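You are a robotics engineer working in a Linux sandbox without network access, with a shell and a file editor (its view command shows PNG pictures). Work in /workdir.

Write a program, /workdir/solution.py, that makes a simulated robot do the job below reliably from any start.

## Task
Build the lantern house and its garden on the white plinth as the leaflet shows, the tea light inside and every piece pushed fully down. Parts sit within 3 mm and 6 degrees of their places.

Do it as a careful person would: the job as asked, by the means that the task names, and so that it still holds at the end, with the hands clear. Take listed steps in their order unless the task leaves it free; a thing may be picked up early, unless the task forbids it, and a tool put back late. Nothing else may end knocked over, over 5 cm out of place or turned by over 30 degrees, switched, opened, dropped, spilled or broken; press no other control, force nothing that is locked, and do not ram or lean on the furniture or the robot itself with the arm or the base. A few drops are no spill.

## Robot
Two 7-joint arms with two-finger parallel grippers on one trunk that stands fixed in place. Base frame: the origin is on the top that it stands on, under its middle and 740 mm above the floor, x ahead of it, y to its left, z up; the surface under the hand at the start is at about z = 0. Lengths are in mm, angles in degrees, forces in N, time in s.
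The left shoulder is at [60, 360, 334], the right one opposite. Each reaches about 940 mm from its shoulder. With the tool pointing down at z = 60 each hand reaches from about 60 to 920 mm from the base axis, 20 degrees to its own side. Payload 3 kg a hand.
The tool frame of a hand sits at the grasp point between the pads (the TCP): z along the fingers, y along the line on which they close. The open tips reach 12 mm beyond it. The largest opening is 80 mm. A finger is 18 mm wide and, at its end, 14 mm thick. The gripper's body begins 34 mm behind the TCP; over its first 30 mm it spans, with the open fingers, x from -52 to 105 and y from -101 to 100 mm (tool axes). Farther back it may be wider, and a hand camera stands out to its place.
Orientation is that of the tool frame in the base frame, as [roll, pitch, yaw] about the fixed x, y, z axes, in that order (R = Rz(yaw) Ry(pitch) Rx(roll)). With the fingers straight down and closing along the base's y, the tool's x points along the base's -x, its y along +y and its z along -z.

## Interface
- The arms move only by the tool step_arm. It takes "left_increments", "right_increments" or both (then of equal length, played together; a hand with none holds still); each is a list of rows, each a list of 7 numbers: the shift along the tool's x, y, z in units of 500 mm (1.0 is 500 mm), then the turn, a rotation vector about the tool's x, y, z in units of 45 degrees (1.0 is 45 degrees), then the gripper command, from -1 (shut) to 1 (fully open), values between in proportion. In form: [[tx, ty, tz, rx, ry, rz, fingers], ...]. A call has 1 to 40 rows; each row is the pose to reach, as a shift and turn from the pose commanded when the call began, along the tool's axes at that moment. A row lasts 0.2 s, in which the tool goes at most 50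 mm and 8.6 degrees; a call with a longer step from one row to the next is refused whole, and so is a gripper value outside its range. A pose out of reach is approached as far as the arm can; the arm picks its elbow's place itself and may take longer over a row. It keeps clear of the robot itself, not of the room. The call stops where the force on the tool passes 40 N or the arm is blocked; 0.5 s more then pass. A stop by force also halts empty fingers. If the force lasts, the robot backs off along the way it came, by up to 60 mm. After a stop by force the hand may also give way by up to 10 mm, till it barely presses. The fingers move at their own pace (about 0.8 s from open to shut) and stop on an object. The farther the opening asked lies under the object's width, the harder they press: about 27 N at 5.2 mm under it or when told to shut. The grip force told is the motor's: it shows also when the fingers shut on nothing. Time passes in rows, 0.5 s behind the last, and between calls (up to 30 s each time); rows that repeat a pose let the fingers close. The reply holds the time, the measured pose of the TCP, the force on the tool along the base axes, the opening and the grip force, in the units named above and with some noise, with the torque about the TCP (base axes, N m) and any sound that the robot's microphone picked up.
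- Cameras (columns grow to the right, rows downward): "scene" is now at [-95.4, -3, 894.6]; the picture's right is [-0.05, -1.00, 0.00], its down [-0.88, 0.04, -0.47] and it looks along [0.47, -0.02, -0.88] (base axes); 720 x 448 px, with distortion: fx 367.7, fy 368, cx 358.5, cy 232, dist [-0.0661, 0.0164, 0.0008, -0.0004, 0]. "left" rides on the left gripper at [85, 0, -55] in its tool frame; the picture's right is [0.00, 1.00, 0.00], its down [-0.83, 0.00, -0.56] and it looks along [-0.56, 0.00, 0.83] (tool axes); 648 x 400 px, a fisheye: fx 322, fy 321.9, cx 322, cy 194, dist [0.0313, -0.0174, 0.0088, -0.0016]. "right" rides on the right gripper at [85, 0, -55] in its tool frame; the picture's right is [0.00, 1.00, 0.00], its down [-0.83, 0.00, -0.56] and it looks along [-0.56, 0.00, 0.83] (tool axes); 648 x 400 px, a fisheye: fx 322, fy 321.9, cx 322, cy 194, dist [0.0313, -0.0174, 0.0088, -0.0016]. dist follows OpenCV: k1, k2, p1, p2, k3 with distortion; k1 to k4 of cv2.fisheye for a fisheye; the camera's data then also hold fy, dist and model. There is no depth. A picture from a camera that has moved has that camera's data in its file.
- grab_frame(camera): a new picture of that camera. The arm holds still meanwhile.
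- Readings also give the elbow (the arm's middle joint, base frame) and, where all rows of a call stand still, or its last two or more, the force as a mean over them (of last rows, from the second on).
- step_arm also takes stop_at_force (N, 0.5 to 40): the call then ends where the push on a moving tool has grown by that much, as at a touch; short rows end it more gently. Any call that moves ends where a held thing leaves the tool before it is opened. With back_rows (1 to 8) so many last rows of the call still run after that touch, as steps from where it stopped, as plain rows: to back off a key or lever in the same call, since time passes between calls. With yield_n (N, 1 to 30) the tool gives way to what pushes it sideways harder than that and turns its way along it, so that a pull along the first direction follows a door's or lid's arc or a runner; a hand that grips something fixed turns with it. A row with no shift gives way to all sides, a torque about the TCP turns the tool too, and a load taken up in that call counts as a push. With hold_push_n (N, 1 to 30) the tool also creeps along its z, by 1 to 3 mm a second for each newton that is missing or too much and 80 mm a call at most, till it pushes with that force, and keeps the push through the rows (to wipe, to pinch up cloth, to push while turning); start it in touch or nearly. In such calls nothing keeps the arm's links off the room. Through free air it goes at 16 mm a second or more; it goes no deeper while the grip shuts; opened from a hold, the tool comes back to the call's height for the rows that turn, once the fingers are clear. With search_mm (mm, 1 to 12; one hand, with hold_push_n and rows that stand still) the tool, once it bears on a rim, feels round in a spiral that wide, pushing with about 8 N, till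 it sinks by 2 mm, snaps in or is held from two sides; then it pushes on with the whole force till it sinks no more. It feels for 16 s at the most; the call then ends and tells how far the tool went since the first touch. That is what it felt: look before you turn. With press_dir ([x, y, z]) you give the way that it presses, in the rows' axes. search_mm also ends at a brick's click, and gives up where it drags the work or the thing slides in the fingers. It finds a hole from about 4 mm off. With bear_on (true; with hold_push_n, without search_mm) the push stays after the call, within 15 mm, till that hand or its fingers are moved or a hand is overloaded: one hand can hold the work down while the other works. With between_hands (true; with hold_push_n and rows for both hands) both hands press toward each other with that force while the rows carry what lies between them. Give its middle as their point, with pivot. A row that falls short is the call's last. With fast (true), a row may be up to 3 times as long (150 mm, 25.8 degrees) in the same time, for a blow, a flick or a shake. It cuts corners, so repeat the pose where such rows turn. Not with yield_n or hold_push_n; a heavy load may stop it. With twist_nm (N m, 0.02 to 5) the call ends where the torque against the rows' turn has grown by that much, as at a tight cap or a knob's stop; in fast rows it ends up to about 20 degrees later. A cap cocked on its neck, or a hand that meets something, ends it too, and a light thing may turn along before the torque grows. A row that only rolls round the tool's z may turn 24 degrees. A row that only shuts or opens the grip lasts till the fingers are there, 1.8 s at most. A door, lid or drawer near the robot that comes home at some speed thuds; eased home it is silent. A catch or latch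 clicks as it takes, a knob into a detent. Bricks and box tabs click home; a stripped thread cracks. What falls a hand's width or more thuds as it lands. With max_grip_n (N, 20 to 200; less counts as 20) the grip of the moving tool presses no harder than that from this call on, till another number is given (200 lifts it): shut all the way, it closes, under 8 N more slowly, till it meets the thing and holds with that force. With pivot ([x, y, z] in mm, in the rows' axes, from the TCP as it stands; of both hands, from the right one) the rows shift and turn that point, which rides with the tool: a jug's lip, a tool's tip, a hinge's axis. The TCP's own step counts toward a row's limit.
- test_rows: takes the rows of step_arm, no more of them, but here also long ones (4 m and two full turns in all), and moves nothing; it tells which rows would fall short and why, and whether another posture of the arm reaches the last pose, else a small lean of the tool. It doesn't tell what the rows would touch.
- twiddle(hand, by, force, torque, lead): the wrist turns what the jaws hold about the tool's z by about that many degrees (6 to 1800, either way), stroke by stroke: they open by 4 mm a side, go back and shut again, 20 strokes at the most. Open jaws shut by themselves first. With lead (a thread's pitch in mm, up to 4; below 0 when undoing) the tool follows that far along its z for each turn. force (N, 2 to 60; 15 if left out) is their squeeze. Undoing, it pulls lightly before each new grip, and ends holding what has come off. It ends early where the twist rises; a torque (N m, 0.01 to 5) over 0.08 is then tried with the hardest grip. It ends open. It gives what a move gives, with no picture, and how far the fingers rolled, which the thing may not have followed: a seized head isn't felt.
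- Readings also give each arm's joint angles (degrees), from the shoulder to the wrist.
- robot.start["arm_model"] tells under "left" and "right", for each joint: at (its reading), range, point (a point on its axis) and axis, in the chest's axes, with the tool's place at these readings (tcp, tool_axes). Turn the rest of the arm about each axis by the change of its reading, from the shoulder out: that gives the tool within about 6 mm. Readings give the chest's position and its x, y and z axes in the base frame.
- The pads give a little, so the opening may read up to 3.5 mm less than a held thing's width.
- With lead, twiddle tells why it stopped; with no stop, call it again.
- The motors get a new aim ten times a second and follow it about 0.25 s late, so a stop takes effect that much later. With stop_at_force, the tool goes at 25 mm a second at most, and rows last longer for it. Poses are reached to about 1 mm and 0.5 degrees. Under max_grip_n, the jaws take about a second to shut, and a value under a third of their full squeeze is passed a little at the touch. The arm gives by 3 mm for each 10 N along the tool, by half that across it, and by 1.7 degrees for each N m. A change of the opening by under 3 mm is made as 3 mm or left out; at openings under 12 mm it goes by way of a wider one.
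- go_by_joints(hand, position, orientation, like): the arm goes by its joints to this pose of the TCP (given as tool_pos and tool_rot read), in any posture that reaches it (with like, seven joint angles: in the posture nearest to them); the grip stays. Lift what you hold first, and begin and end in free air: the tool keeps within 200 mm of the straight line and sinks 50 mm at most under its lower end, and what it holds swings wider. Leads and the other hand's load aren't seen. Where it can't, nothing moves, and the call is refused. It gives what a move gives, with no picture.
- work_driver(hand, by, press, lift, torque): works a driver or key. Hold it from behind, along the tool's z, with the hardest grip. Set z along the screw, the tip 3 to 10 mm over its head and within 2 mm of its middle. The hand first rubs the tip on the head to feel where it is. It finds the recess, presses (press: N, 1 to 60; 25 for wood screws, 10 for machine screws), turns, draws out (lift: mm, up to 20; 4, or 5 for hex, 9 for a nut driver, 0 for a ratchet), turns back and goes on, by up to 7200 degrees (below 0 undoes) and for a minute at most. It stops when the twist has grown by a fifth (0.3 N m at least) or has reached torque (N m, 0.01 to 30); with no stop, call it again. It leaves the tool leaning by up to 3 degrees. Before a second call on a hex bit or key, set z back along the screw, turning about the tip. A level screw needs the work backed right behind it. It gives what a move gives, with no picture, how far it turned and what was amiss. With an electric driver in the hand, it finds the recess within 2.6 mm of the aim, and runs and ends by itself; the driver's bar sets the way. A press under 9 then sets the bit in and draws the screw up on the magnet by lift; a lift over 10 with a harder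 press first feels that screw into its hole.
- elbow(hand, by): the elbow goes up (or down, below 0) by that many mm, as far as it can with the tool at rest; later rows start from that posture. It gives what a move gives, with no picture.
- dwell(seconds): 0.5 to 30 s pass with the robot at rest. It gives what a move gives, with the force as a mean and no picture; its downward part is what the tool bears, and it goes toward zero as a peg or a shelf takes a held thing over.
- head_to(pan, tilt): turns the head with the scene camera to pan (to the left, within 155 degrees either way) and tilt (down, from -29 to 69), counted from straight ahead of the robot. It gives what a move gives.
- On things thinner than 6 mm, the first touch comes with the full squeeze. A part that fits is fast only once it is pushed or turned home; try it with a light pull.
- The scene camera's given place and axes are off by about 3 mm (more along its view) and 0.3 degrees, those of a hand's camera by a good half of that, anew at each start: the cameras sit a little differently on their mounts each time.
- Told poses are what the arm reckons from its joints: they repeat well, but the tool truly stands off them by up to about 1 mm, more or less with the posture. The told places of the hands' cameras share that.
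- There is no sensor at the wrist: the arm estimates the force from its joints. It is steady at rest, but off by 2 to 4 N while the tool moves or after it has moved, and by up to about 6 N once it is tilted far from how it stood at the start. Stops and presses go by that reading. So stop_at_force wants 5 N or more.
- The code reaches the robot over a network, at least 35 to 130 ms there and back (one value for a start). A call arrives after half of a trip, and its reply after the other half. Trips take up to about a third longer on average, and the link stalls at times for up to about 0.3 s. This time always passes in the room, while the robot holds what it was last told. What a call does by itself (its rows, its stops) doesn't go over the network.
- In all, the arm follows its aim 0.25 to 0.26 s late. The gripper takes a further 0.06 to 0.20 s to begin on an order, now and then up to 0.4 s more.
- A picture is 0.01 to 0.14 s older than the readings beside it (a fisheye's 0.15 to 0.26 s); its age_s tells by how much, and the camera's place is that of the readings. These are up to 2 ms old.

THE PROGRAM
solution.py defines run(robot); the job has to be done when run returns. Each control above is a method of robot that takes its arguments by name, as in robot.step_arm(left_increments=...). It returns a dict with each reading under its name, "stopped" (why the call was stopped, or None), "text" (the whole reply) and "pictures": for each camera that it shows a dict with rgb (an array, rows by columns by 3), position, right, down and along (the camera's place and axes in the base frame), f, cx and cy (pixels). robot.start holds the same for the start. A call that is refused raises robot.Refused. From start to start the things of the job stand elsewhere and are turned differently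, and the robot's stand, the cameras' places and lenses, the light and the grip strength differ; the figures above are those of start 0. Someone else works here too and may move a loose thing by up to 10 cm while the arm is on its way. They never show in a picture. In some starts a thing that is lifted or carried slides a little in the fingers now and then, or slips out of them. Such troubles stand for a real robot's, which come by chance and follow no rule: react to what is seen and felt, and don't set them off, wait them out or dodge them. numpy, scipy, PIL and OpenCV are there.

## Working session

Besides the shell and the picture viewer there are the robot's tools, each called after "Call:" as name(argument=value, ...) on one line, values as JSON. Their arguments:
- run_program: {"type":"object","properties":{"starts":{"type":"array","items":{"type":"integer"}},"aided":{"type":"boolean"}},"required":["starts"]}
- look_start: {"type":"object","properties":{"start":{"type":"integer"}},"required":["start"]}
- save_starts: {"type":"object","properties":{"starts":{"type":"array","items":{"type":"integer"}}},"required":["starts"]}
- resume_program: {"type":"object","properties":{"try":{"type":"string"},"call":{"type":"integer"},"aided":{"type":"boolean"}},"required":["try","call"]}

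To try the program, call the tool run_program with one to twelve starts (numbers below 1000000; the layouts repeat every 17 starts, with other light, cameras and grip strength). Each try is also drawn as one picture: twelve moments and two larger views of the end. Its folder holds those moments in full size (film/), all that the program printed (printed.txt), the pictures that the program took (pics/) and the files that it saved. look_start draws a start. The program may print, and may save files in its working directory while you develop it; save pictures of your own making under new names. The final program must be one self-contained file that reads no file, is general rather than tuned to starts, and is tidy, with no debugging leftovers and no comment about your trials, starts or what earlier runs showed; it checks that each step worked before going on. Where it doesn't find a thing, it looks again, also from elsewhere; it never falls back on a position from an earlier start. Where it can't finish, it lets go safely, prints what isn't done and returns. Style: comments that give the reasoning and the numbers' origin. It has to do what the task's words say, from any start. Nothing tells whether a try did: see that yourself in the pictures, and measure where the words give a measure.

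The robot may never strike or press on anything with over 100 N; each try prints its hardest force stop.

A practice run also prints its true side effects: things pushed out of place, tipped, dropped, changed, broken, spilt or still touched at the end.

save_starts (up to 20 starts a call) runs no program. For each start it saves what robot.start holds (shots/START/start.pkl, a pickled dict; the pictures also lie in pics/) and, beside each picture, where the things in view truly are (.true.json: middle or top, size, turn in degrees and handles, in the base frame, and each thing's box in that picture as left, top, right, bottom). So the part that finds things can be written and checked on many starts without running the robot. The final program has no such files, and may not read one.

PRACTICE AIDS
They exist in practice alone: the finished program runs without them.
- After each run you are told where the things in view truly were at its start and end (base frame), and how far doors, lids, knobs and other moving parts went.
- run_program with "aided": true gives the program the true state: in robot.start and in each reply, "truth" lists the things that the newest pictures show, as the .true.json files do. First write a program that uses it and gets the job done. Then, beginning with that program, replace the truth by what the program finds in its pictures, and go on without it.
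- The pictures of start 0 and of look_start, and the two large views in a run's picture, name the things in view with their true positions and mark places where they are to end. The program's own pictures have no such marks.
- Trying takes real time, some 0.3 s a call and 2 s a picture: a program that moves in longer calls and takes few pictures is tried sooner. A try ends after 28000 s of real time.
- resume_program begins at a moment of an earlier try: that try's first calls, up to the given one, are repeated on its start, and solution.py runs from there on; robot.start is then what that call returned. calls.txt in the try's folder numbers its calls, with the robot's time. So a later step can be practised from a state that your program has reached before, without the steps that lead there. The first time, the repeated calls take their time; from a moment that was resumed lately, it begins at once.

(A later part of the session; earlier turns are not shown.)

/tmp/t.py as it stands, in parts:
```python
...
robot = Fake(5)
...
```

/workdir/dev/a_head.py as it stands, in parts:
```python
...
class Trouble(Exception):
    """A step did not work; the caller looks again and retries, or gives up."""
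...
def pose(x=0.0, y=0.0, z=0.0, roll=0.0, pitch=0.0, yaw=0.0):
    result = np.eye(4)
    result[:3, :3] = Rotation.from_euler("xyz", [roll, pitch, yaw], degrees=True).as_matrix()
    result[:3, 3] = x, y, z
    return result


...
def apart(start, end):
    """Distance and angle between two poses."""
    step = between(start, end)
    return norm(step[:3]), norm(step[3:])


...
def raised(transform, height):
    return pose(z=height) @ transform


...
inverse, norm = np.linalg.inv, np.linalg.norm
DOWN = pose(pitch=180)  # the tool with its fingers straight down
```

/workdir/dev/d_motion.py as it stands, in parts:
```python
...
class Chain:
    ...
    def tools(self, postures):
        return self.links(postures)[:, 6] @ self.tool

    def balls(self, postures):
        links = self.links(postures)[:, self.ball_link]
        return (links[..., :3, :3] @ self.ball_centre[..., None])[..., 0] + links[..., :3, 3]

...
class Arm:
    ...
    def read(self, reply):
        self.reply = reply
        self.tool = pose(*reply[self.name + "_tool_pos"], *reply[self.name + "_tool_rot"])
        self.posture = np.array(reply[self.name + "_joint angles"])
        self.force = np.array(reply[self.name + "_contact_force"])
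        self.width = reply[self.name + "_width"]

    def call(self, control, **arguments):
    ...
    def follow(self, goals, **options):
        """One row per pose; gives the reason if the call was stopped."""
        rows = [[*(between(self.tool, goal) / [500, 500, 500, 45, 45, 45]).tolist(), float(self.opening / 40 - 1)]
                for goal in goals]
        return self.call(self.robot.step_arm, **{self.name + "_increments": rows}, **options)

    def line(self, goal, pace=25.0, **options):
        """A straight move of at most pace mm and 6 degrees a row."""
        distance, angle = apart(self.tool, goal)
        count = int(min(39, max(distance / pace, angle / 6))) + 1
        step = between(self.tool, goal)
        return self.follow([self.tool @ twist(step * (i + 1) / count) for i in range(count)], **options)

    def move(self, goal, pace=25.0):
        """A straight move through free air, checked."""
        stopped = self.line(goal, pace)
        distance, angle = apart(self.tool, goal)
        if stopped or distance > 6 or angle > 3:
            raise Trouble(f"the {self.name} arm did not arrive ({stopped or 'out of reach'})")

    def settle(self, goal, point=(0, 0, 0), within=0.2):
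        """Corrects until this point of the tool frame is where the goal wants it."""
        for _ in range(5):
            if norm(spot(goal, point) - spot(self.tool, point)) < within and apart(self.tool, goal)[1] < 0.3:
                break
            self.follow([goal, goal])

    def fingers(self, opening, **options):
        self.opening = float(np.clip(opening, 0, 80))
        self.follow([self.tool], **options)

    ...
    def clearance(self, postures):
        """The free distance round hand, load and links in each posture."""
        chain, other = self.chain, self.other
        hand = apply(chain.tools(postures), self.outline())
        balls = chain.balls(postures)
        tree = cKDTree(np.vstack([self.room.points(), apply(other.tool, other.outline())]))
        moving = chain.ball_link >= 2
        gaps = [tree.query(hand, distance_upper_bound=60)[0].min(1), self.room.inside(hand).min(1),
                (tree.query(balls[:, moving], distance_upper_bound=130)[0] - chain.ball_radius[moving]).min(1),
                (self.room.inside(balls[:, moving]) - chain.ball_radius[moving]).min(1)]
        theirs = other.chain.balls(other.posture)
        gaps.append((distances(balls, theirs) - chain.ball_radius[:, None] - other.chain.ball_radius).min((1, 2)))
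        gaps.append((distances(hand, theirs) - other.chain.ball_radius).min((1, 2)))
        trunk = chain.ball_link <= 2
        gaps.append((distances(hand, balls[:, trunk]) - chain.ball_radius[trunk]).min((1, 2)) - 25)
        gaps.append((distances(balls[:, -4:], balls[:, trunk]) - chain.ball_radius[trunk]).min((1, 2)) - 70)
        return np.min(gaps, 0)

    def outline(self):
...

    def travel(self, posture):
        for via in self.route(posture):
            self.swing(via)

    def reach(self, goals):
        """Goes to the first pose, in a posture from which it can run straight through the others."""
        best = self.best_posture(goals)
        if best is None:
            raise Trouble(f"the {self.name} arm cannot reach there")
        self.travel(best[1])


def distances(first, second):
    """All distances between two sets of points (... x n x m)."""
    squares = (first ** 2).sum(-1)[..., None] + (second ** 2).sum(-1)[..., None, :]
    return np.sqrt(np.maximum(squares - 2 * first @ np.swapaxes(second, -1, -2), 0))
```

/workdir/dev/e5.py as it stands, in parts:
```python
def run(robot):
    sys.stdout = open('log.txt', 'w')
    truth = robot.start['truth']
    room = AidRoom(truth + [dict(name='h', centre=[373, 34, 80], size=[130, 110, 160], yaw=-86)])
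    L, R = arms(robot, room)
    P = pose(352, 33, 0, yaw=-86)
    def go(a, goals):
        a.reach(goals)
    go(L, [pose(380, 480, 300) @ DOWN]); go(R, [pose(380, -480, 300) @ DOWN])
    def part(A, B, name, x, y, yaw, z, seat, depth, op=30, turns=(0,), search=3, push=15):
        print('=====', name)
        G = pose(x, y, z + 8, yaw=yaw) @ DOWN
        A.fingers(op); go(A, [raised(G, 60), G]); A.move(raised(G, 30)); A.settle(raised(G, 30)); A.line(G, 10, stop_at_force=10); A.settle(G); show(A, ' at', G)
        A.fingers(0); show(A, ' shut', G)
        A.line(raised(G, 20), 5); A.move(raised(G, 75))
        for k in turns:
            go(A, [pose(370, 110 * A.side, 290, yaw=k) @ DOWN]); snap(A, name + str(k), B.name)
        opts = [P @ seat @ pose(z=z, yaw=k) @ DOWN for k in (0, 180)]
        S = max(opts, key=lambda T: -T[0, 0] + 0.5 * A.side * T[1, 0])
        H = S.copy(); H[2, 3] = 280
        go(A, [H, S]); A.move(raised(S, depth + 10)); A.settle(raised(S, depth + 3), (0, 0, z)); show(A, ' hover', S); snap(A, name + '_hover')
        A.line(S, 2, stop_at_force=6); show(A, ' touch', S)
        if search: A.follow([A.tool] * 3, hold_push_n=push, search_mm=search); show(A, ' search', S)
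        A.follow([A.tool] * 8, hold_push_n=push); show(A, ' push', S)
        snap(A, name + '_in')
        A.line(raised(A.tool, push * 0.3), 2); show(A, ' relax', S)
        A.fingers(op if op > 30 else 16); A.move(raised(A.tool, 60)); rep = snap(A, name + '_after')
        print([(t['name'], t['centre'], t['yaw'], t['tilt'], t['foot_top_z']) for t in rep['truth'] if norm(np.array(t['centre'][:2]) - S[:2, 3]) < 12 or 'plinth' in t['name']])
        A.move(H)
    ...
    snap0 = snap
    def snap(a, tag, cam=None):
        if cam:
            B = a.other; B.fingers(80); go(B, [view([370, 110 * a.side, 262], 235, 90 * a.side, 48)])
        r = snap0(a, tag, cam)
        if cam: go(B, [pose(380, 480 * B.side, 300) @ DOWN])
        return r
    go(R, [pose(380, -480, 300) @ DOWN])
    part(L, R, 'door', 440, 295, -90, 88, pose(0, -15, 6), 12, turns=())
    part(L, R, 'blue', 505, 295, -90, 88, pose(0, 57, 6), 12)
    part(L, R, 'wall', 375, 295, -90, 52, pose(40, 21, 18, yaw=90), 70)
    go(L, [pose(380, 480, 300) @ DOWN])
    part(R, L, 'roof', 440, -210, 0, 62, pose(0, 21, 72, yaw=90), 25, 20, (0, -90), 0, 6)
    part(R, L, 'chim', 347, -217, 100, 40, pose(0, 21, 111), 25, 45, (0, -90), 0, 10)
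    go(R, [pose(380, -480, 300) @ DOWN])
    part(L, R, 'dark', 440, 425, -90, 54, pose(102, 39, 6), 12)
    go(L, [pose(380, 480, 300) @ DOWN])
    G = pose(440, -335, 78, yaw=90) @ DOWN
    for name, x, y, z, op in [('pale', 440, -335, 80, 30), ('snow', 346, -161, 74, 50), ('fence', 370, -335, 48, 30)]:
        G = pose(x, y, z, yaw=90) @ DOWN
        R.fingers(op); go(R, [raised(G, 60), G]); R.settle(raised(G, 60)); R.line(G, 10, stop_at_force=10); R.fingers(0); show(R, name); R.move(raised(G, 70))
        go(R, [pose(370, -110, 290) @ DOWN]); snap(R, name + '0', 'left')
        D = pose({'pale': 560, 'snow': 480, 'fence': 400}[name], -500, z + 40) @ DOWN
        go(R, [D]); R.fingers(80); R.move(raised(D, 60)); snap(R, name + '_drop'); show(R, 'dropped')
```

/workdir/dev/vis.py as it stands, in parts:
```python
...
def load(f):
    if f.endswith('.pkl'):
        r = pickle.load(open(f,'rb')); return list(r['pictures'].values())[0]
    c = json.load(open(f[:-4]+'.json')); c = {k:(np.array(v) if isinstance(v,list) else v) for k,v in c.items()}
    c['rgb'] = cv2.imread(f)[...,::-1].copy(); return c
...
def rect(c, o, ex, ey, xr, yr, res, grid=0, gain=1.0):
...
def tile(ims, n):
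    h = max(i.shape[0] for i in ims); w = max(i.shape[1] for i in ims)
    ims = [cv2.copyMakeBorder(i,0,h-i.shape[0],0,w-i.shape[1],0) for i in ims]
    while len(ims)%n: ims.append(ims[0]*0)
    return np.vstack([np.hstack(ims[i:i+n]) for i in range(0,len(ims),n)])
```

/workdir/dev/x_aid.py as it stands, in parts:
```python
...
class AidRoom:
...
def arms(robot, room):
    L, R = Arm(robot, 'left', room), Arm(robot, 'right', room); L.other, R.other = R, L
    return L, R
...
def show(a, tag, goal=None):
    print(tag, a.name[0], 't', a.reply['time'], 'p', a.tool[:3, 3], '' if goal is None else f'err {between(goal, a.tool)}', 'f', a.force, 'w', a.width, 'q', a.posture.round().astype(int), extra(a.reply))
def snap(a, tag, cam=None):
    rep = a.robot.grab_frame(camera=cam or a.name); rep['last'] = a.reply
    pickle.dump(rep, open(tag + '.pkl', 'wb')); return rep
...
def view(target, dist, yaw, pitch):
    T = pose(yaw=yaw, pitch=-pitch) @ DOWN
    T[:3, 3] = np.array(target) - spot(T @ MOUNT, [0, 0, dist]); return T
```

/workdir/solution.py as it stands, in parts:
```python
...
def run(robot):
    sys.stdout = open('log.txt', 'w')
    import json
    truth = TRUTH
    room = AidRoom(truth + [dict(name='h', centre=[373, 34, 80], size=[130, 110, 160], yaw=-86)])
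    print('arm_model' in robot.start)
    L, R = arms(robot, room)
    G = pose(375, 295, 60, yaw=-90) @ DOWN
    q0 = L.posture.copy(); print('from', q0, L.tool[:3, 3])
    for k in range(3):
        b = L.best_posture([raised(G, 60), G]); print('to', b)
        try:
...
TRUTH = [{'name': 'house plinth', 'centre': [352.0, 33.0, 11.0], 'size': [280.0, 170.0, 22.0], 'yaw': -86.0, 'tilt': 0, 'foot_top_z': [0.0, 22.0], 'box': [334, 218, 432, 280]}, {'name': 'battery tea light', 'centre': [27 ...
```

```bash
cd /workdir && python3 - <<'EOF'
s=open('dev/d_motion.py').read()
s=s.replace("""        return np.min(gaps, 0)
""","""        foot = chain.ball_link == 0
        forearm = (distances(balls[:, -7:-4], balls[:, foot]) - chain.ball_radius[-7:-4, None] - chain.ball_radius[foot])
        gaps.append(4 * (forearm.min((1, 2)) - 4))
        return np.min(gaps, 0)
""")
open('dev/d_motion.py','w').write(s)
s=open('dev/e5.py').read()
s=s.replace("truth = robot.start['truth']","truth = TRUTH").replace("pose(352, 33, 0, yaw=-86)","pose(352.5, 31, 0, yaw=-86.2)")
s=s.replace("    part(L, R, 'door'","    #part(L, R, 'door'").replace("    part(L, R, 'blue'","    #part(L, R, 'blue'")
s=s.replace("        if search: A.follow","        A.follow([A.tool] * 8, hold_push_n=5); show(A, ' light', S)\n        if search and A.tool[2, 3] > S[2, 3] + 2: A.follow")
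s=s.replace("A.settle(raised(G, 30)); ","").replace("A.settle(G); ","").replace("A.settle(raised(S, depth + 3), (0, 0, z))","A.move(raised(S, depth + 3))").replace("R.settle(raised(G, 60)); ","")
open('dev/e5.py','w').write(s)
EOF
(cat dev/a_head.py dev/d_motion.py dev/x_aid.py dev/e5.py; python3 -c "import json;print('TRUTH =',json.load(open('shots/8/pics/000_scene.true.json'))['things'])") > solution.py
```

```text
(no output)
```

Call:
resume_program(try="009_start8", call=79, aided=true)

```text
start 8: the program crashed; ended at 151 s after 16 calls; force stops 0; side effects: lh side1 is still touched; picture: runs/011_start8/film.png
truly, at the start (base frame, mm): house plinth middle [352.0, 33.0, 11.0], turned -86.0 degrees; battery tea light middle [274.0, 258.0, 27.0], turned 88.0 degrees; door gable middle [440.0, 295.0, 62.0], turned -90.0 degrees; window gable middle [505.0, 295.0, 62.0], turned -90.0 degrees; side wall middle [310.0, 295.0, 36.0], turned -90.0 degrees; dark fir half middle [375.0, 425.0, 47.0], turned -90.0 degrees; pale fir half middle [440.0, -335.0, 48.0], turned -90.0 degrees; picket fence middle [310.0, -335.0, 28.0], turned -90.0 degrees; side wall middle [375.0, 295.0, 36.0], turned -90.0 degrees; dark fir half middle [440.0, 425.0, 47.0], turned -90.0 degrees; pale fir half middle [500.0, -335.0, 48.0], turned -90.0 degrees; picket fence middle [370.0, -335.0, 28.0], turned -90.0 degrees; house roof middle [440.0, -210.0, 41.0], turned -90.0 degrees; brick chimney middle [347.0, -217.0, 30.0], turned 100.0 degrees; wooden snowman middle [346.0, -161.0, 42.0], turned 158.0 degrees; house leaflet middle [630.0, 45.0, 133.0], turned -90.0 degrees
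truly, at the end (base frame, mm): house plinth middle [352.0, 31.0, 11.0], turned -86.0 degrees; battery tea light middle [274.0, 258.0, 27.0], turned 88.0 degrees; door gable middle [338.0, 30.0, 60.0], turned -86.0 degrees; window gable middle [410.0, 35.0, 60.0], turned -86.0 degrees; side wall middle [310.0, 295.0, 36.0], turned -90.0 degrees; dark fir half middle [375.0, 425.0, 47.0], turned -90.0 degrees; pale fir half middle [440.0, -335.0, 48.0], turned -90.0 degrees; picket fence middle [310.0, -335.0, 28.0], turned -90.0 degrees; side wall middle [370.0, 110.0, 266.0], turned 0.0 degrees; dark fir half middle [440.0, 425.0, 47.0], turned -90.0 degrees; pale fir half middle [500.0, -335.0, 48.0], turned -90.0 degrees; picket fence middle [370.0, -335.0, 28.0], turned -90.0 degrees; house roof middle [440.0, -210.0, 41.0], turned -90.0 degrees; brick chimney middle [347.0, -217.0, 30.0], turned 100.0 degrees; wooden snowman middle [346.0, -161.0, 42.0], turned 158.0 degrees; house leaflet middle [630.0, 45.0, 133.0], turned -90.0 degrees
Traceback (most recent call last):
  File "solution.py", line 466, in run
    part(L, R, 'wall', 375, 295, -90, 52, pose(40, 21, 18, yaw=90), 70)
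    ~~~~^^^^^^^^^^^^^^^^^^^^^^^^^^^^^^^^^^^^^^^^^^^^^^^^^^^^^^^^^^^^^^^
  File "solution.py", line 438, in part
    go(A, [H, S]); A.move(raised(S, depth + 10)); A.move(raised(S, depth + 3)); show(A, ' hover', S); snap(A, name + '_hover')
    ~~^^^^^^^^^^^
  File "solution.py", line 425, in go
    a.reach(goals)
    ~~~~~~~^^^^^^^
  File "solution.py", line 381, in reach
    raise Trouble(f"the {self.name} arm cannot reach there")
<run_path>.Trouble: the left arm cannot reach there
```

```bash
cd /workdir; sed -E 's/ q \[[^]]*\]//; s/ p \[[^]]*\]//; s/ +/ /g; s/; the commanded pose.*//; s/the force on the tool changed by as much as was asked/F/' runs/011*/log.txt | cut -c1-400
```

```text
===== wall
 at l t 135.5 err [-0.2 -0.1 -0.1 -0.1 -0.2 -0. ] f [-0.5 0.3 1. ] w 30.4 []
 shut l t 136.5 err [-0.2 -0.1 0. -0.1 -0.2 -0. ] f [-0.5 0.3 1. ] w 3.1 []
```

```bash
cd /workdir && sed -i 's/centre=\[373, 34, 80\], size=\[130, 110, 160\]/centre=[373, 34, 65], size=[100, 100, 130]/' dev/e5.py
(cat dev/a_head.py dev/d_motion.py dev/x_aid.py dev/e5.py; python3 -c "import json;print('TRUTH =',json.load(open('shots/8/pics/000_scene.true.json'))['things'])") > solution.py
```

```text
(no output)
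```

Call:
resume_program(try="009_start8", call=79, aided=true)

```text
start 8: the program crashed; ended at 301 s after 106 calls; force stops 0; side effects: lh fir1 is still touched; lh chimney is still touched; picture: runs/012_start8/film.png
truly, at the start (base frame, mm): house plinth middle [352.0, 33.0, 11.0], turned -86.0 degrees; battery tea light middle [274.0, 258.0, 27.0], turned 88.0 degrees; door gable middle [440.0, 295.0, 62.0], turned -90.0 degrees; window gable middle [505.0, 295.0, 62.0], turned -90.0 degrees; side wall middle [310.0, 295.0, 36.0], turned -90.0 degrees; dark fir half middle [375.0, 425.0, 47.0], turned -90.0 degrees; pale fir half middle [440.0, -335.0, 48.0], turned -90.0 degrees; picket fence middle [310.0, -335.0, 28.0], turned -90.0 degrees; side wall middle [375.0, 295.0, 36.0], turned -90.0 degrees; dark fir half middle [440.0, 425.0, 47.0], turned -90.0 degrees; pale fir half middle [500.0, -335.0, 48.0], turned -90.0 degrees; picket fence middle [370.0, -335.0, 28.0], turned -90.0 degrees; house roof middle [440.0, -210.0, 41.0], turned -90.0 degrees; brick chimney middle [347.0, -217.0, 30.0], turned 100.0 degrees; wooden snowman middle [346.0, -161.0, 42.0], turned 158.0 degrees; house leaflet middle [630.0, 45.0, 133.0], turned -90.0 degrees
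truly, at the end (base frame, mm): house plinth middle [352.0, 31.0, 11.0], turned -86.0 degrees; battery tea light middle [274.0, 258.0, 27.0], turned 89.0 degrees; door gable middle [339.0, 30.0, 60.0], turned -86.0 degrees; side wall middle [310.0, 295.0, 36.0], turned -90.0 degrees; dark fir half middle [375.0, 425.0, 47.0], turned -90.0 degrees; pale fir half middle [440.0, -335.0, 48.0], turned -90.0 degrees; picket fence middle [310.0, -335.0, 28.0], turned -90.0 degrees; side wall middle [377.0, -7.0, 46.0], turned 4.0 degrees; dark fir half middle [402.0, -64.0, 84.0], turned -86.0 degrees; pale fir half middle [500.0, -335.0, 48.0], turned -90.0 degrees; picket fence middle [370.0, -335.0, 28.0], turned -90.0 degrees; house roof middle [377.0, 32.0, 103.0], turned -86.0 degrees; brick chimney middle [377.0, 31.0, 134.0], turned 94.0 degrees; wooden snowman middle [346.0, -161.0, 42.0], turned 158.0 degrees; parts board middle [380.0, -260.0, 10.0], turned -90.0 degrees; house leaflet middle [630.0, 45.0, 133.0], turned -90.0 degrees
Traceback (most recent call last):
  File "solution.py", line 471, in run
    part(L, R, 'dark', 440, 425, -90, 54, pose(102, 39, 6), 12)
    ~~~~^^^^^^^^^^^^^^^^^^^^^^^^^^^^^^^^^^^^^^^^^^^^^^^^^^^^^^^
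  File "solution.py", line 438, in part
    go(A, [H, S]); A.move(raised(S, depth + 10)); A.move(raised(S, depth + 3)); show(A, ' hover', S); snap(A, name + '_hover')
                   ~~~~~~^^^^^^^^^^^^^^^^^^^^^^^
  File "solution.py", line 250, in move
    raise Trouble(f"the {self.name} arm did not arrive ({stopped or 'out of reach'})")
<run_path>.Trouble: the left arm did not arrive (out of reach)
```

```bash
cd /workdir; sed -E 's/ q \[[^]]*\]//; s/ p \[[^]]*\]//; s/ +/ /g; s/; the commanded pose.*//; s/the force on the tool changed by as much as was asked/F/' runs/012*/log.txt | grep -v " at l\| at r\|hover"| cut -c1-400
```

```text
===== wall
 shut l t 136.7 err [ 0.1 0.2 0.6 -0.3 0.1 -0.1] f [-0.9 0.3 0.6] w 3.1 []
 touch l t 162.4 err [ 0.34 -0.46 0.2 -0. -0.2 -0. ] f [1.4 0.2 0.5] w 3.1 []
 light l t 164.6 err [ 0.04 -0.58 0.5 0. 0.2 -0. ] f [-0.1 1.4 4.8] w 3.1 []
 push l t 166.8 err [-0.14 -0.79 0.5 0.1 0.1 -0. ] f [-2.5 1.9 14.9] w 3.1 []
 relax l t 168.0 err [-0.16 -0.49 0.5 0.1 0.1 -0.1 ] f [-0.1 -0.4 4.9] w 3.1 []
[('house plinth', [352.0, 31.0, 11.0], -86.0, 0, [0.0, 22.0]), ('side wall', [376.0, -8.0, 46.0], 4.0, 0, [18.0, 74.0])]
===== roof
 shut r t 182.5 err [ 0.1 0.3 0.5 0. -0.1 0.2] f [ 1.3 -0.9 -2.1] w 2.9 []
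 touch r t 212.2 err [-0.87 0.35 -1.1 0. -0.1 -0. ] f [-0.9 -1.2 1.5] w 2.7 []
 light r t 214.4 err [-0.57 0.37 -1. -0.1 -0.2 -0.1 ] f [-1.3 -0.8 3.9] w 2.7 []
 push r t 216.6 err [-0.48 0.48 -1. -0.1 -0.2 -0. ] f [-1.2 -0.8 4. ] w 2.7 []
 relax r t 217.4 err [-0.68 0.46 -1. -0.1 -0.2 -0. ] f [-1.2 -0.6 2.2] w 2.7 []
[('house plinth', [352.0, 31.0, 11.0], -86.0, 0, [0.0, 22.0]), ('house roof', [374.0, 32.0, 103.0], -86.0, 0, [71.0, 136.0])]
===== chim
 shut r t 229.4 err [0.3 0.05 0.6 0.2 0.2 0.1 ] f [-1.1 0.1 -1.2] w 23.7 []
 touch r t 261.6 err [ 0.33 -0.53 -1.6 -0. -0.4 -0.4 ] f [-0.7 -0.1 0.2] w 23.7 ["stopped in row 15 (right hand): F
 light r t 263.7 err [ 0.49 0.09 -1.2 0.1 -0.4 -0.3 ] f [-0.9 0. 3.9] w 23.7 []
 push r t 265.9 err [ 0.45 -0.92 -1.1 -0. -0.3 -0.3 ] f [-0.4 -2.3 10. ] w 23.7 []
 relax r t 266.9 err [ 0.53 -0.61 -1.2 -0.1 -0.3 -0.3 ] f [-0.4 -0.8 3.7] w 23.7 []
[('house plinth', [352.0, 31.0, 11.0], -86.0, 0, [0.0, 22.0]), ('house roof', [374.0, 33.0, 103.0], -86.0, 0, [71.0, 136.0]), ('brick chimney', [374.0, 33.0, 134.0], 94.0, 0, [112.0, 156.0])]
===== dark
 shut l t 281.2 err [ 0.1 0. 0. -0.2 0.3 -0.1] f [2. 0.8 1.2] w 3.8 []
```

```bash
cd /workdir; cat >> dev/vis.py <<'EOF'
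from scipy.spatial.transform import Rotation as Rot
def held(f, hand, z, off, xr, yr, res, gain=1.6):
    r=pickle.load(open(f,'rb'))['last']; p=np.array(r[hand+'_tool_pos']); s = 1 if hand=='left' else -1
    return rect(load(f),p+[0,-s*off,-z],[s,0,0],[0,0,1],xr,yr,res,10,gain)
EOF
python3 - <<'EOF'
import sys; sys.path.insert(0,'dev')
from vis import *
d='runs/012_start8/'
A=held(d+'wall0.pkl','left',51.4,2,(-52,52),(-5,65),7)
B=held(d+'dark0.pkl','left',54,2,(-35,35),(-5,85),7,2)
C=held('runs/009_start8/blue0.pkl','left',88.3,2,(-55,55),(-5,105),5.7)
D=held(d+'roof0.pkl','right',61.5,2,(-60,60),(0,75),5)
E=held(d+'roof-90.pkl','right',61.5,54,(-65,65),(-5,70),5)
F=held(d+'chim0.pkl','right',39.4,11,(-20,20),(-5,50),8)
G=held(d+'chim-90.pkl','right',39.4,11,(-20,20),(-5,50),8)
def row(l): 
    h=max(i.shape[0] for i in l); return np.hstack([cv2.copyMakeBorder(i,0,h-i.shape[0],0,0,0) for i in l])
cv2.imwrite('pics/a.png',tile([row([A,B,C]),row([D,E,F,G])],1)[:1080])
EOF
```

```text
(no output)
```

View /workdir/pics/a.png

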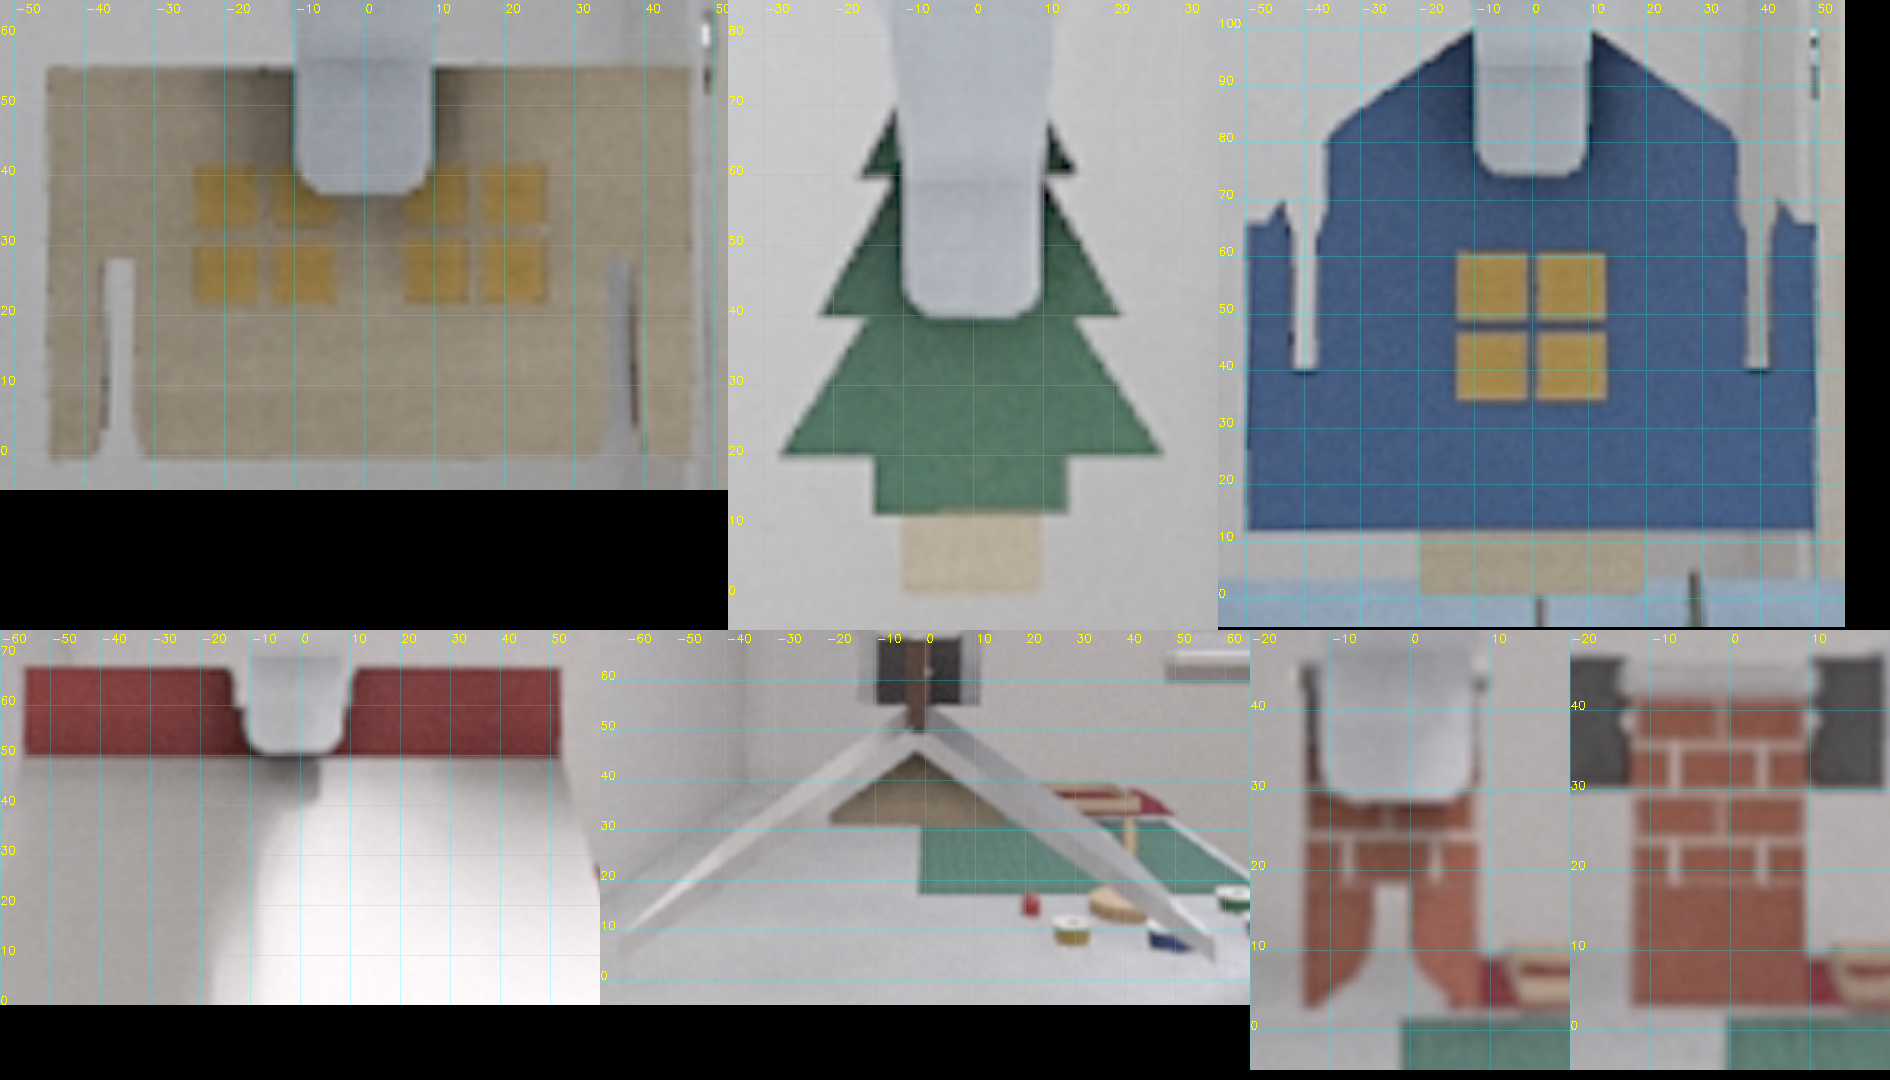

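```bash
cd /workdir && cat > dev/e7.py <<'EOF'
def run(robot):
    sys.stdout = open('log.txt', 'w')
    L, R = arms(robot, AidRoom(robot.start['truth']))
    L.reach([view([274, 258, 27], 200, -100, 30)]); snap(L, 'tea')
    R.reach([pose(380, -480, 300) @ DOWN])
    L.reach([view([370, -110, 250], 230, -90, 52)])
    for name, x, y, z, op in [('pale', 440, -335, 86, 30), ('snow', 346, -161, 78, 50), ('fence', 370, -335, 52, 30)]:
        G = pose(x, y, z, yaw=90) @ DOWN
        R.fingers(op); R.reach([raised(G, 50), G]); R.line(G, 10, stop_at_force=10); R.fingers(0); show(R, name, G); R.move(raised(G, 50))
        R.reach([pose(370, -110, 290) @ DOWN]); R.fingers(0); snap(R, name + '0', 'left'); snap(R, name + '_own')
        D = pose({'pale': 560, 'snow': 480, 'fence': 400}[name], -520, z + 40) @ DOWN
        R.reach([D]); R.fingers(80); R.move(raised(D, 40)); snap(R, name + '_drop'); show(R, 'dropped')
EOF
cat dev/a_head.py dev/d_motion.py dev/x_aid.py dev/e7.py > solution.py
```

```text
(no output)
```

Call:
run_program(starts=[8], aided=true)

```text
start 8: the program crashed; ended at 70 s after 43 calls; force stops 0; side effects: lh fence1 is still touched; picture: runs/013_start8/film.png
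truly, at the start (base frame, mm): house plinth middle [352.0, 33.0, 11.0], turned -86.0 degrees; battery tea light middle [274.0, 258.0, 27.0], turned 88.0 degrees; door gable middle [440.0, 295.0, 62.0], turned -90.0 degrees; window gable middle [505.0, 295.0, 62.0], turned -90.0 degrees; side wall middle [310.0, 295.0, 36.0], turned -90.0 degrees; dark fir half middle [375.0, 425.0, 47.0], turned -90.0 degrees; pale fir half middle [440.0, -335.0, 48.0], turned -90.0 degrees; picket fence middle [310.0, -335.0, 28.0], turned -90.0 degrees; side wall middle [375.0, 295.0, 36.0], turned -90.0 degrees; dark fir half middle [440.0, 425.0, 47.0], turned -90.0 degrees; pale fir half middle [500.0, -335.0, 48.0], turned -90.0 degrees; picket fence middle [370.0, -335.0, 28.0], turned -90.0 degrees; house roof middle [440.0, -210.0, 41.0], turned -90.0 degrees; brick chimney middle [347.0, -217.0, 30.0], turned 100.0 degrees; wooden snowman middle [346.0, -161.0, 42.0], turned 158.0 degrees; house leaflet middle [630.0, 45.0, 133.0], turned -90.0 degrees
truly, at the end (base frame, mm): house plinth middle [352.0, 33.0, 11.0], turned -86.0 degrees; battery tea light middle [274.0, 258.0, 27.0], turned 88.0 degrees; door gable middle [440.0, 295.0, 62.0], turned -90.0 degrees; window gable middle [505.0, 295.0, 62.0], turned -90.0 degrees; side wall middle [310.0, 295.0, 36.0], turned -90.0 degrees; dark fir half middle [375.0, 425.0, 47.0], turned -90.0 degrees; pale fir half middle [562.0, -520.0, 40.0], turned -180.0 degrees; picket fence middle [310.0, -335.0, 28.0], turned -90.0 degrees; side wall middle [375.0, 295.0, 36.0], turned -90.0 degrees; dark fir half middle [440.0, 425.0, 47.0], turned -90.0 degrees; pale fir half middle [500.0, -335.0, 48.0], turned -90.0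 degrees; picket fence middle [344.0, -368.0, 156.0], turned -152.0 degrees; house roof middle [440.0, -210.0, 41.0], turned -90.0 degrees; brick chimney middle [347.0, -217.0, 30.0], turned 100.0 degrees; wooden snowman middle [480.0, -520.0, 34.0], turned 66.0 degrees; parts board middle [380.0, -260.0, 10.0], turned -90.0 degrees
Traceback (most recent call last):
  File "solution.py", line 223, in call
    reply = control(**arguments)
Refused: it found no way there; nothing moved

The above exception was the direct cause of the following exception:

Traceback (most recent call last):
  File "solution.py", line 427, in run
    R.reach([pose(370, -110, 290) @ DOWN]); R.fingers(0); snap(R, name + '0', 'left'); snap(R, name + '_own')
    ~~~~~~~^^^^^^^^^^^^^^^^^^^^^^^^^^^^^^^
  File "solution.py", line 382, in reach
    self.travel(best[1])
    ~~~~~~~~~~~^^^^^^^^^
  File "solution.py", line 375, in travel
    self.swing(via)
    ~~~~~~~~~~^^^^^
  File "solution.py", line 368, in swing
    stopped = self.call(self.robot.go_by_joints, hand=self.name, position=goal[:3, 3].tolist(),
  File "solution.py", line 225, in call
    raise Trouble(f"the {self.name} arm refused a move ({refusal})") from refusal
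<run_path>.Trouble: the right arm refused a move (it found no way there; nothing moved)
```

```bash
cd /workdir; sed -E 's/ q \[[^]]*\]//; s/ p \[[^]]*\]//; s/ +/ /g' runs/013*/log.txt| cut -c1-300; python3 - <<'EOF'
import sys; sys.path.insert(0,'dev')
from vis import *
d='runs/013_start8/'
A=held(d+'pale0.pkl','right',80,2,(-36,32),(-5,85),7,2)
B=held(d+'snow0.pkl','right',72,0,(-22,18),(-5,75),8)
C=held(d+'fence0.pkl','right',46,2,(-36,32),(-5,45),8,2.2)
c=load(d+'tea.pkl'); ex=-c['right']
D=rect(c,[274,258,8],ex,[0,0,1],(-25,25),(-12,45),6,10,1.3)
def row(l): 
    h=max(i.shape[0] for i in l); return np.hstack([cv2.copyMakeBorder(i,0,h-i.shape[0],0,0,0) for i in l])
cv2.imwrite('pics/a.png',tile([row([A,B,C,D]),row([load(d+n+'.pkl')['rgb'][::-1,::-1,::-1][:,50:600] for n in ['snow_own','fence_own','fence_drop']])],1)[:1040])
EOF
```

```text
pale r t 24.9 err [ 0.1 0. -0.6 -0. 0.3 0.1] f [ 0.2 -0.9 0.8] w 3.1 []
dropped r t 35.2 f [-1. -0.6 -1.8] w 80.0 []
snow r t 43.3 err [ 0. -0.1 -0.1 -0.3 0.1 0.1] f [ 0.1 -0.6 -1.1] w 12.2 []
dropped r t 54.5 f [ 0.4 -0.3 -1.1] w 79.8 []
fence r t 65.5 err [ 0.1 -0.1 -0.1 0.1 0. 0.1] f [ 0.2 -1.2 -0.6] w 2.9 []Traceback (most recent call last):
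  File "<stdin>", line 6, in <module>
  File "/workdir/dev/vis.py", line 44, in held
    r=pickle.load(open(f,'rb'))['last']; p=np.array(r[hand+'_tool_pos']); s = 1 if hand=='left' else -1
                  ~~~~^^^^^^^^
FileNotFoundError: [Errno 2] No such file or directory: 'runs/013_start8/fence0.pkl'
```

View /workdir/pics/a.png

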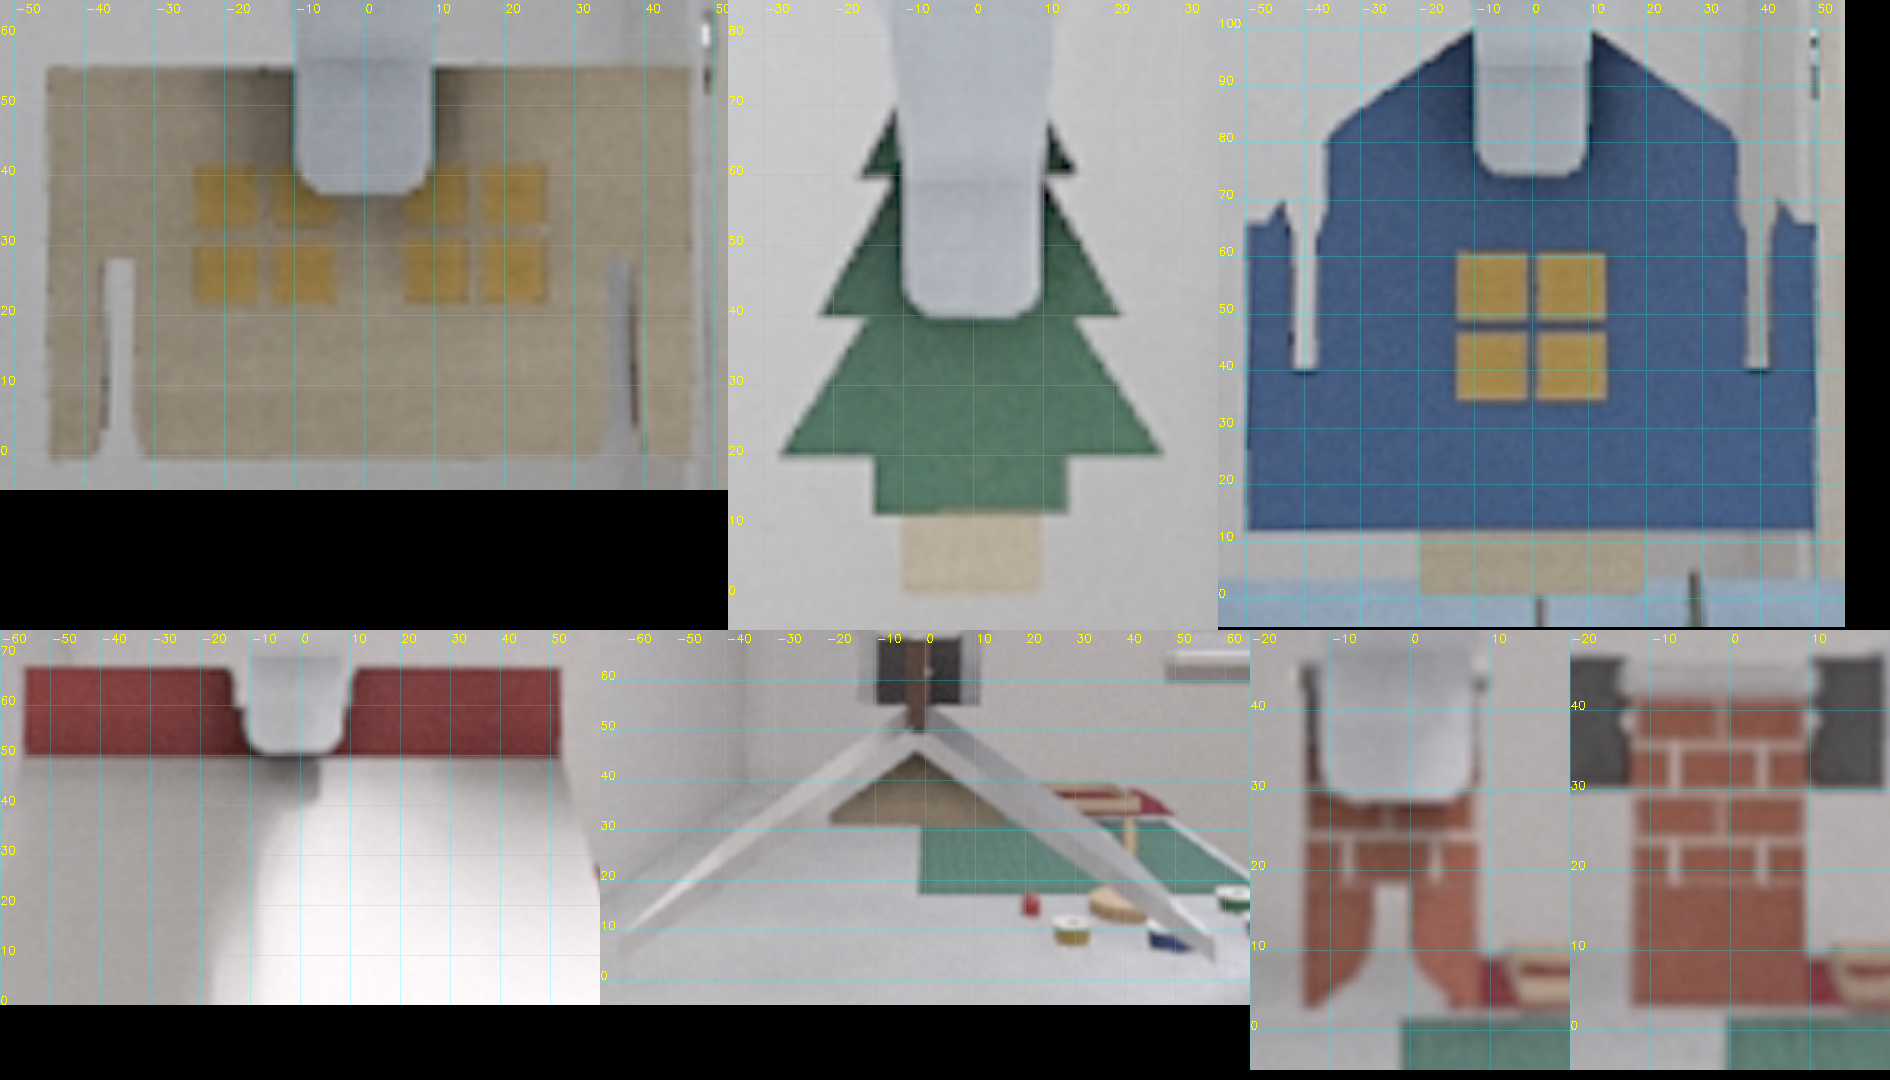

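```bash
cd /workdir && python3 - <<'EOF'
s=open('dev/d_motion.py').read()
a=s.index("        stopped = self.call(self.robot.go_by_joints"); b=s.index("    def travel(")
s=s[:a]+'''        try:
            stopped = self.call(self.robot.go_by_joints, hand=self.name, position=goal[:3, 3].tolist(),
                                orientation=angles.tolist(), like=posture.tolist())
        except Trouble:  # refused: rows take the hand along the same way, and the arm minds its elbow itself
            print('REFUSED', self.name, self.posture, posture, self.other.posture)  # DEV
            length = norm(np.diff(places, axis=0), axis=1).sum()
            count = int(min(39, max(length / 20, np.abs(posture - self.posture).sum() / 7))) + 2
            stopped = self.follow(self.chain.tools(np.linspace(self.posture, posture, count)[1:]))
        if stopped or apart(self.tool, goal)[0] > 10:
            raise Trouble(f"the {self.name} arm was held up on its way ({stopped or 'out of reach'})")

'''+s[b:]
open('dev/d_motion.py','w').write(s)
EOF
cat > dev/e7b.py <<'EOF'
def run(robot):
    sys.stdout = open('log.txt', 'w')
    L, R = arms(robot, AidRoom(TRUTH))
    R.opening = 0
    R.reach([pose(370, -110, 290) @ DOWN]); R.fingers(0); snap(R, 'fence0', 'left'); snap(R, 'fence_own'); print(R.clearance(R.posture[None]))
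    R.reach([pose(400, -520, 120, roll=10) @ DOWN]); R.fingers(80); show(R, 'drop'); R.fingers(80); print(snap(R, 'fence_drop')['truth'])
EOF
(cat dev/a_head.py dev/d_motion.py dev/x_aid.py dev/e7b.py; python3 -c "import json;print('TRUTH =',json.load(open('shots/8/pics/000_scene.true.json'))['things'])") > solution.py
```

```text
(no output)
```

Call:
resume_program(try="013_start8", call=43, aided=true)

```text
refused: call: 1 to 42 in that try
```

```bash
cd /workdir; sed -E 's/ +/ /g' runs/014*/log.txt| cut -c1-300; python3 - <<'EOF'
import sys; sys.path.insert(0,'dev')
from vis import *
d='runs/013_start8/'; e='runs/014_start8/'
A=held(d+'pale0.pkl','right',80,2,(-36,32),(-5,85),6,2)
B=held(d+'snow0.pkl','right',72,0,(-22,18),(-5,75),7)
C=held(e+'fence0.pkl','right',46,2,(-36,32),(-5,45),8,2.2)
c=load(d+'tea.pkl'); ex=-c['right']
D=rect(c,[274,258,8],ex,[0,0,1],(-25,25),(-12,45),6,10,1.3)
def row(l): 
    h=max(i.shape[0] for i in l); return np.hstack([cv2.copyMakeBorder(i,0,h-i.shape[0],0,0,0) for i in l])
cv2.imwrite('pics/a.png',tile([row([A,B,C,D]),row([load(n+'.pkl')['rgb'][::-1,::-1,::-1][:300,70:580] for n in [d+'snow_own',e+'fence_own',e+'fence_drop']])],1)[:860])
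EOF
```

```text
sed: can't read runs/014*/log.txt: No such file or directory
Traceback (most recent call last):
  File "<stdin>", line 6, in <module>
  File "/workdir/dev/vis.py", line 44, in held
    r=pickle.load(open(f,'rb'))['last']; p=np.array(r[hand+'_tool_pos']); s = 1 if hand=='left' else -1
                  ~~~~^^^^^^^^
FileNotFoundError: [Errno 2] No such file or directory: 'runs/014_start8/fence0.pkl'
```

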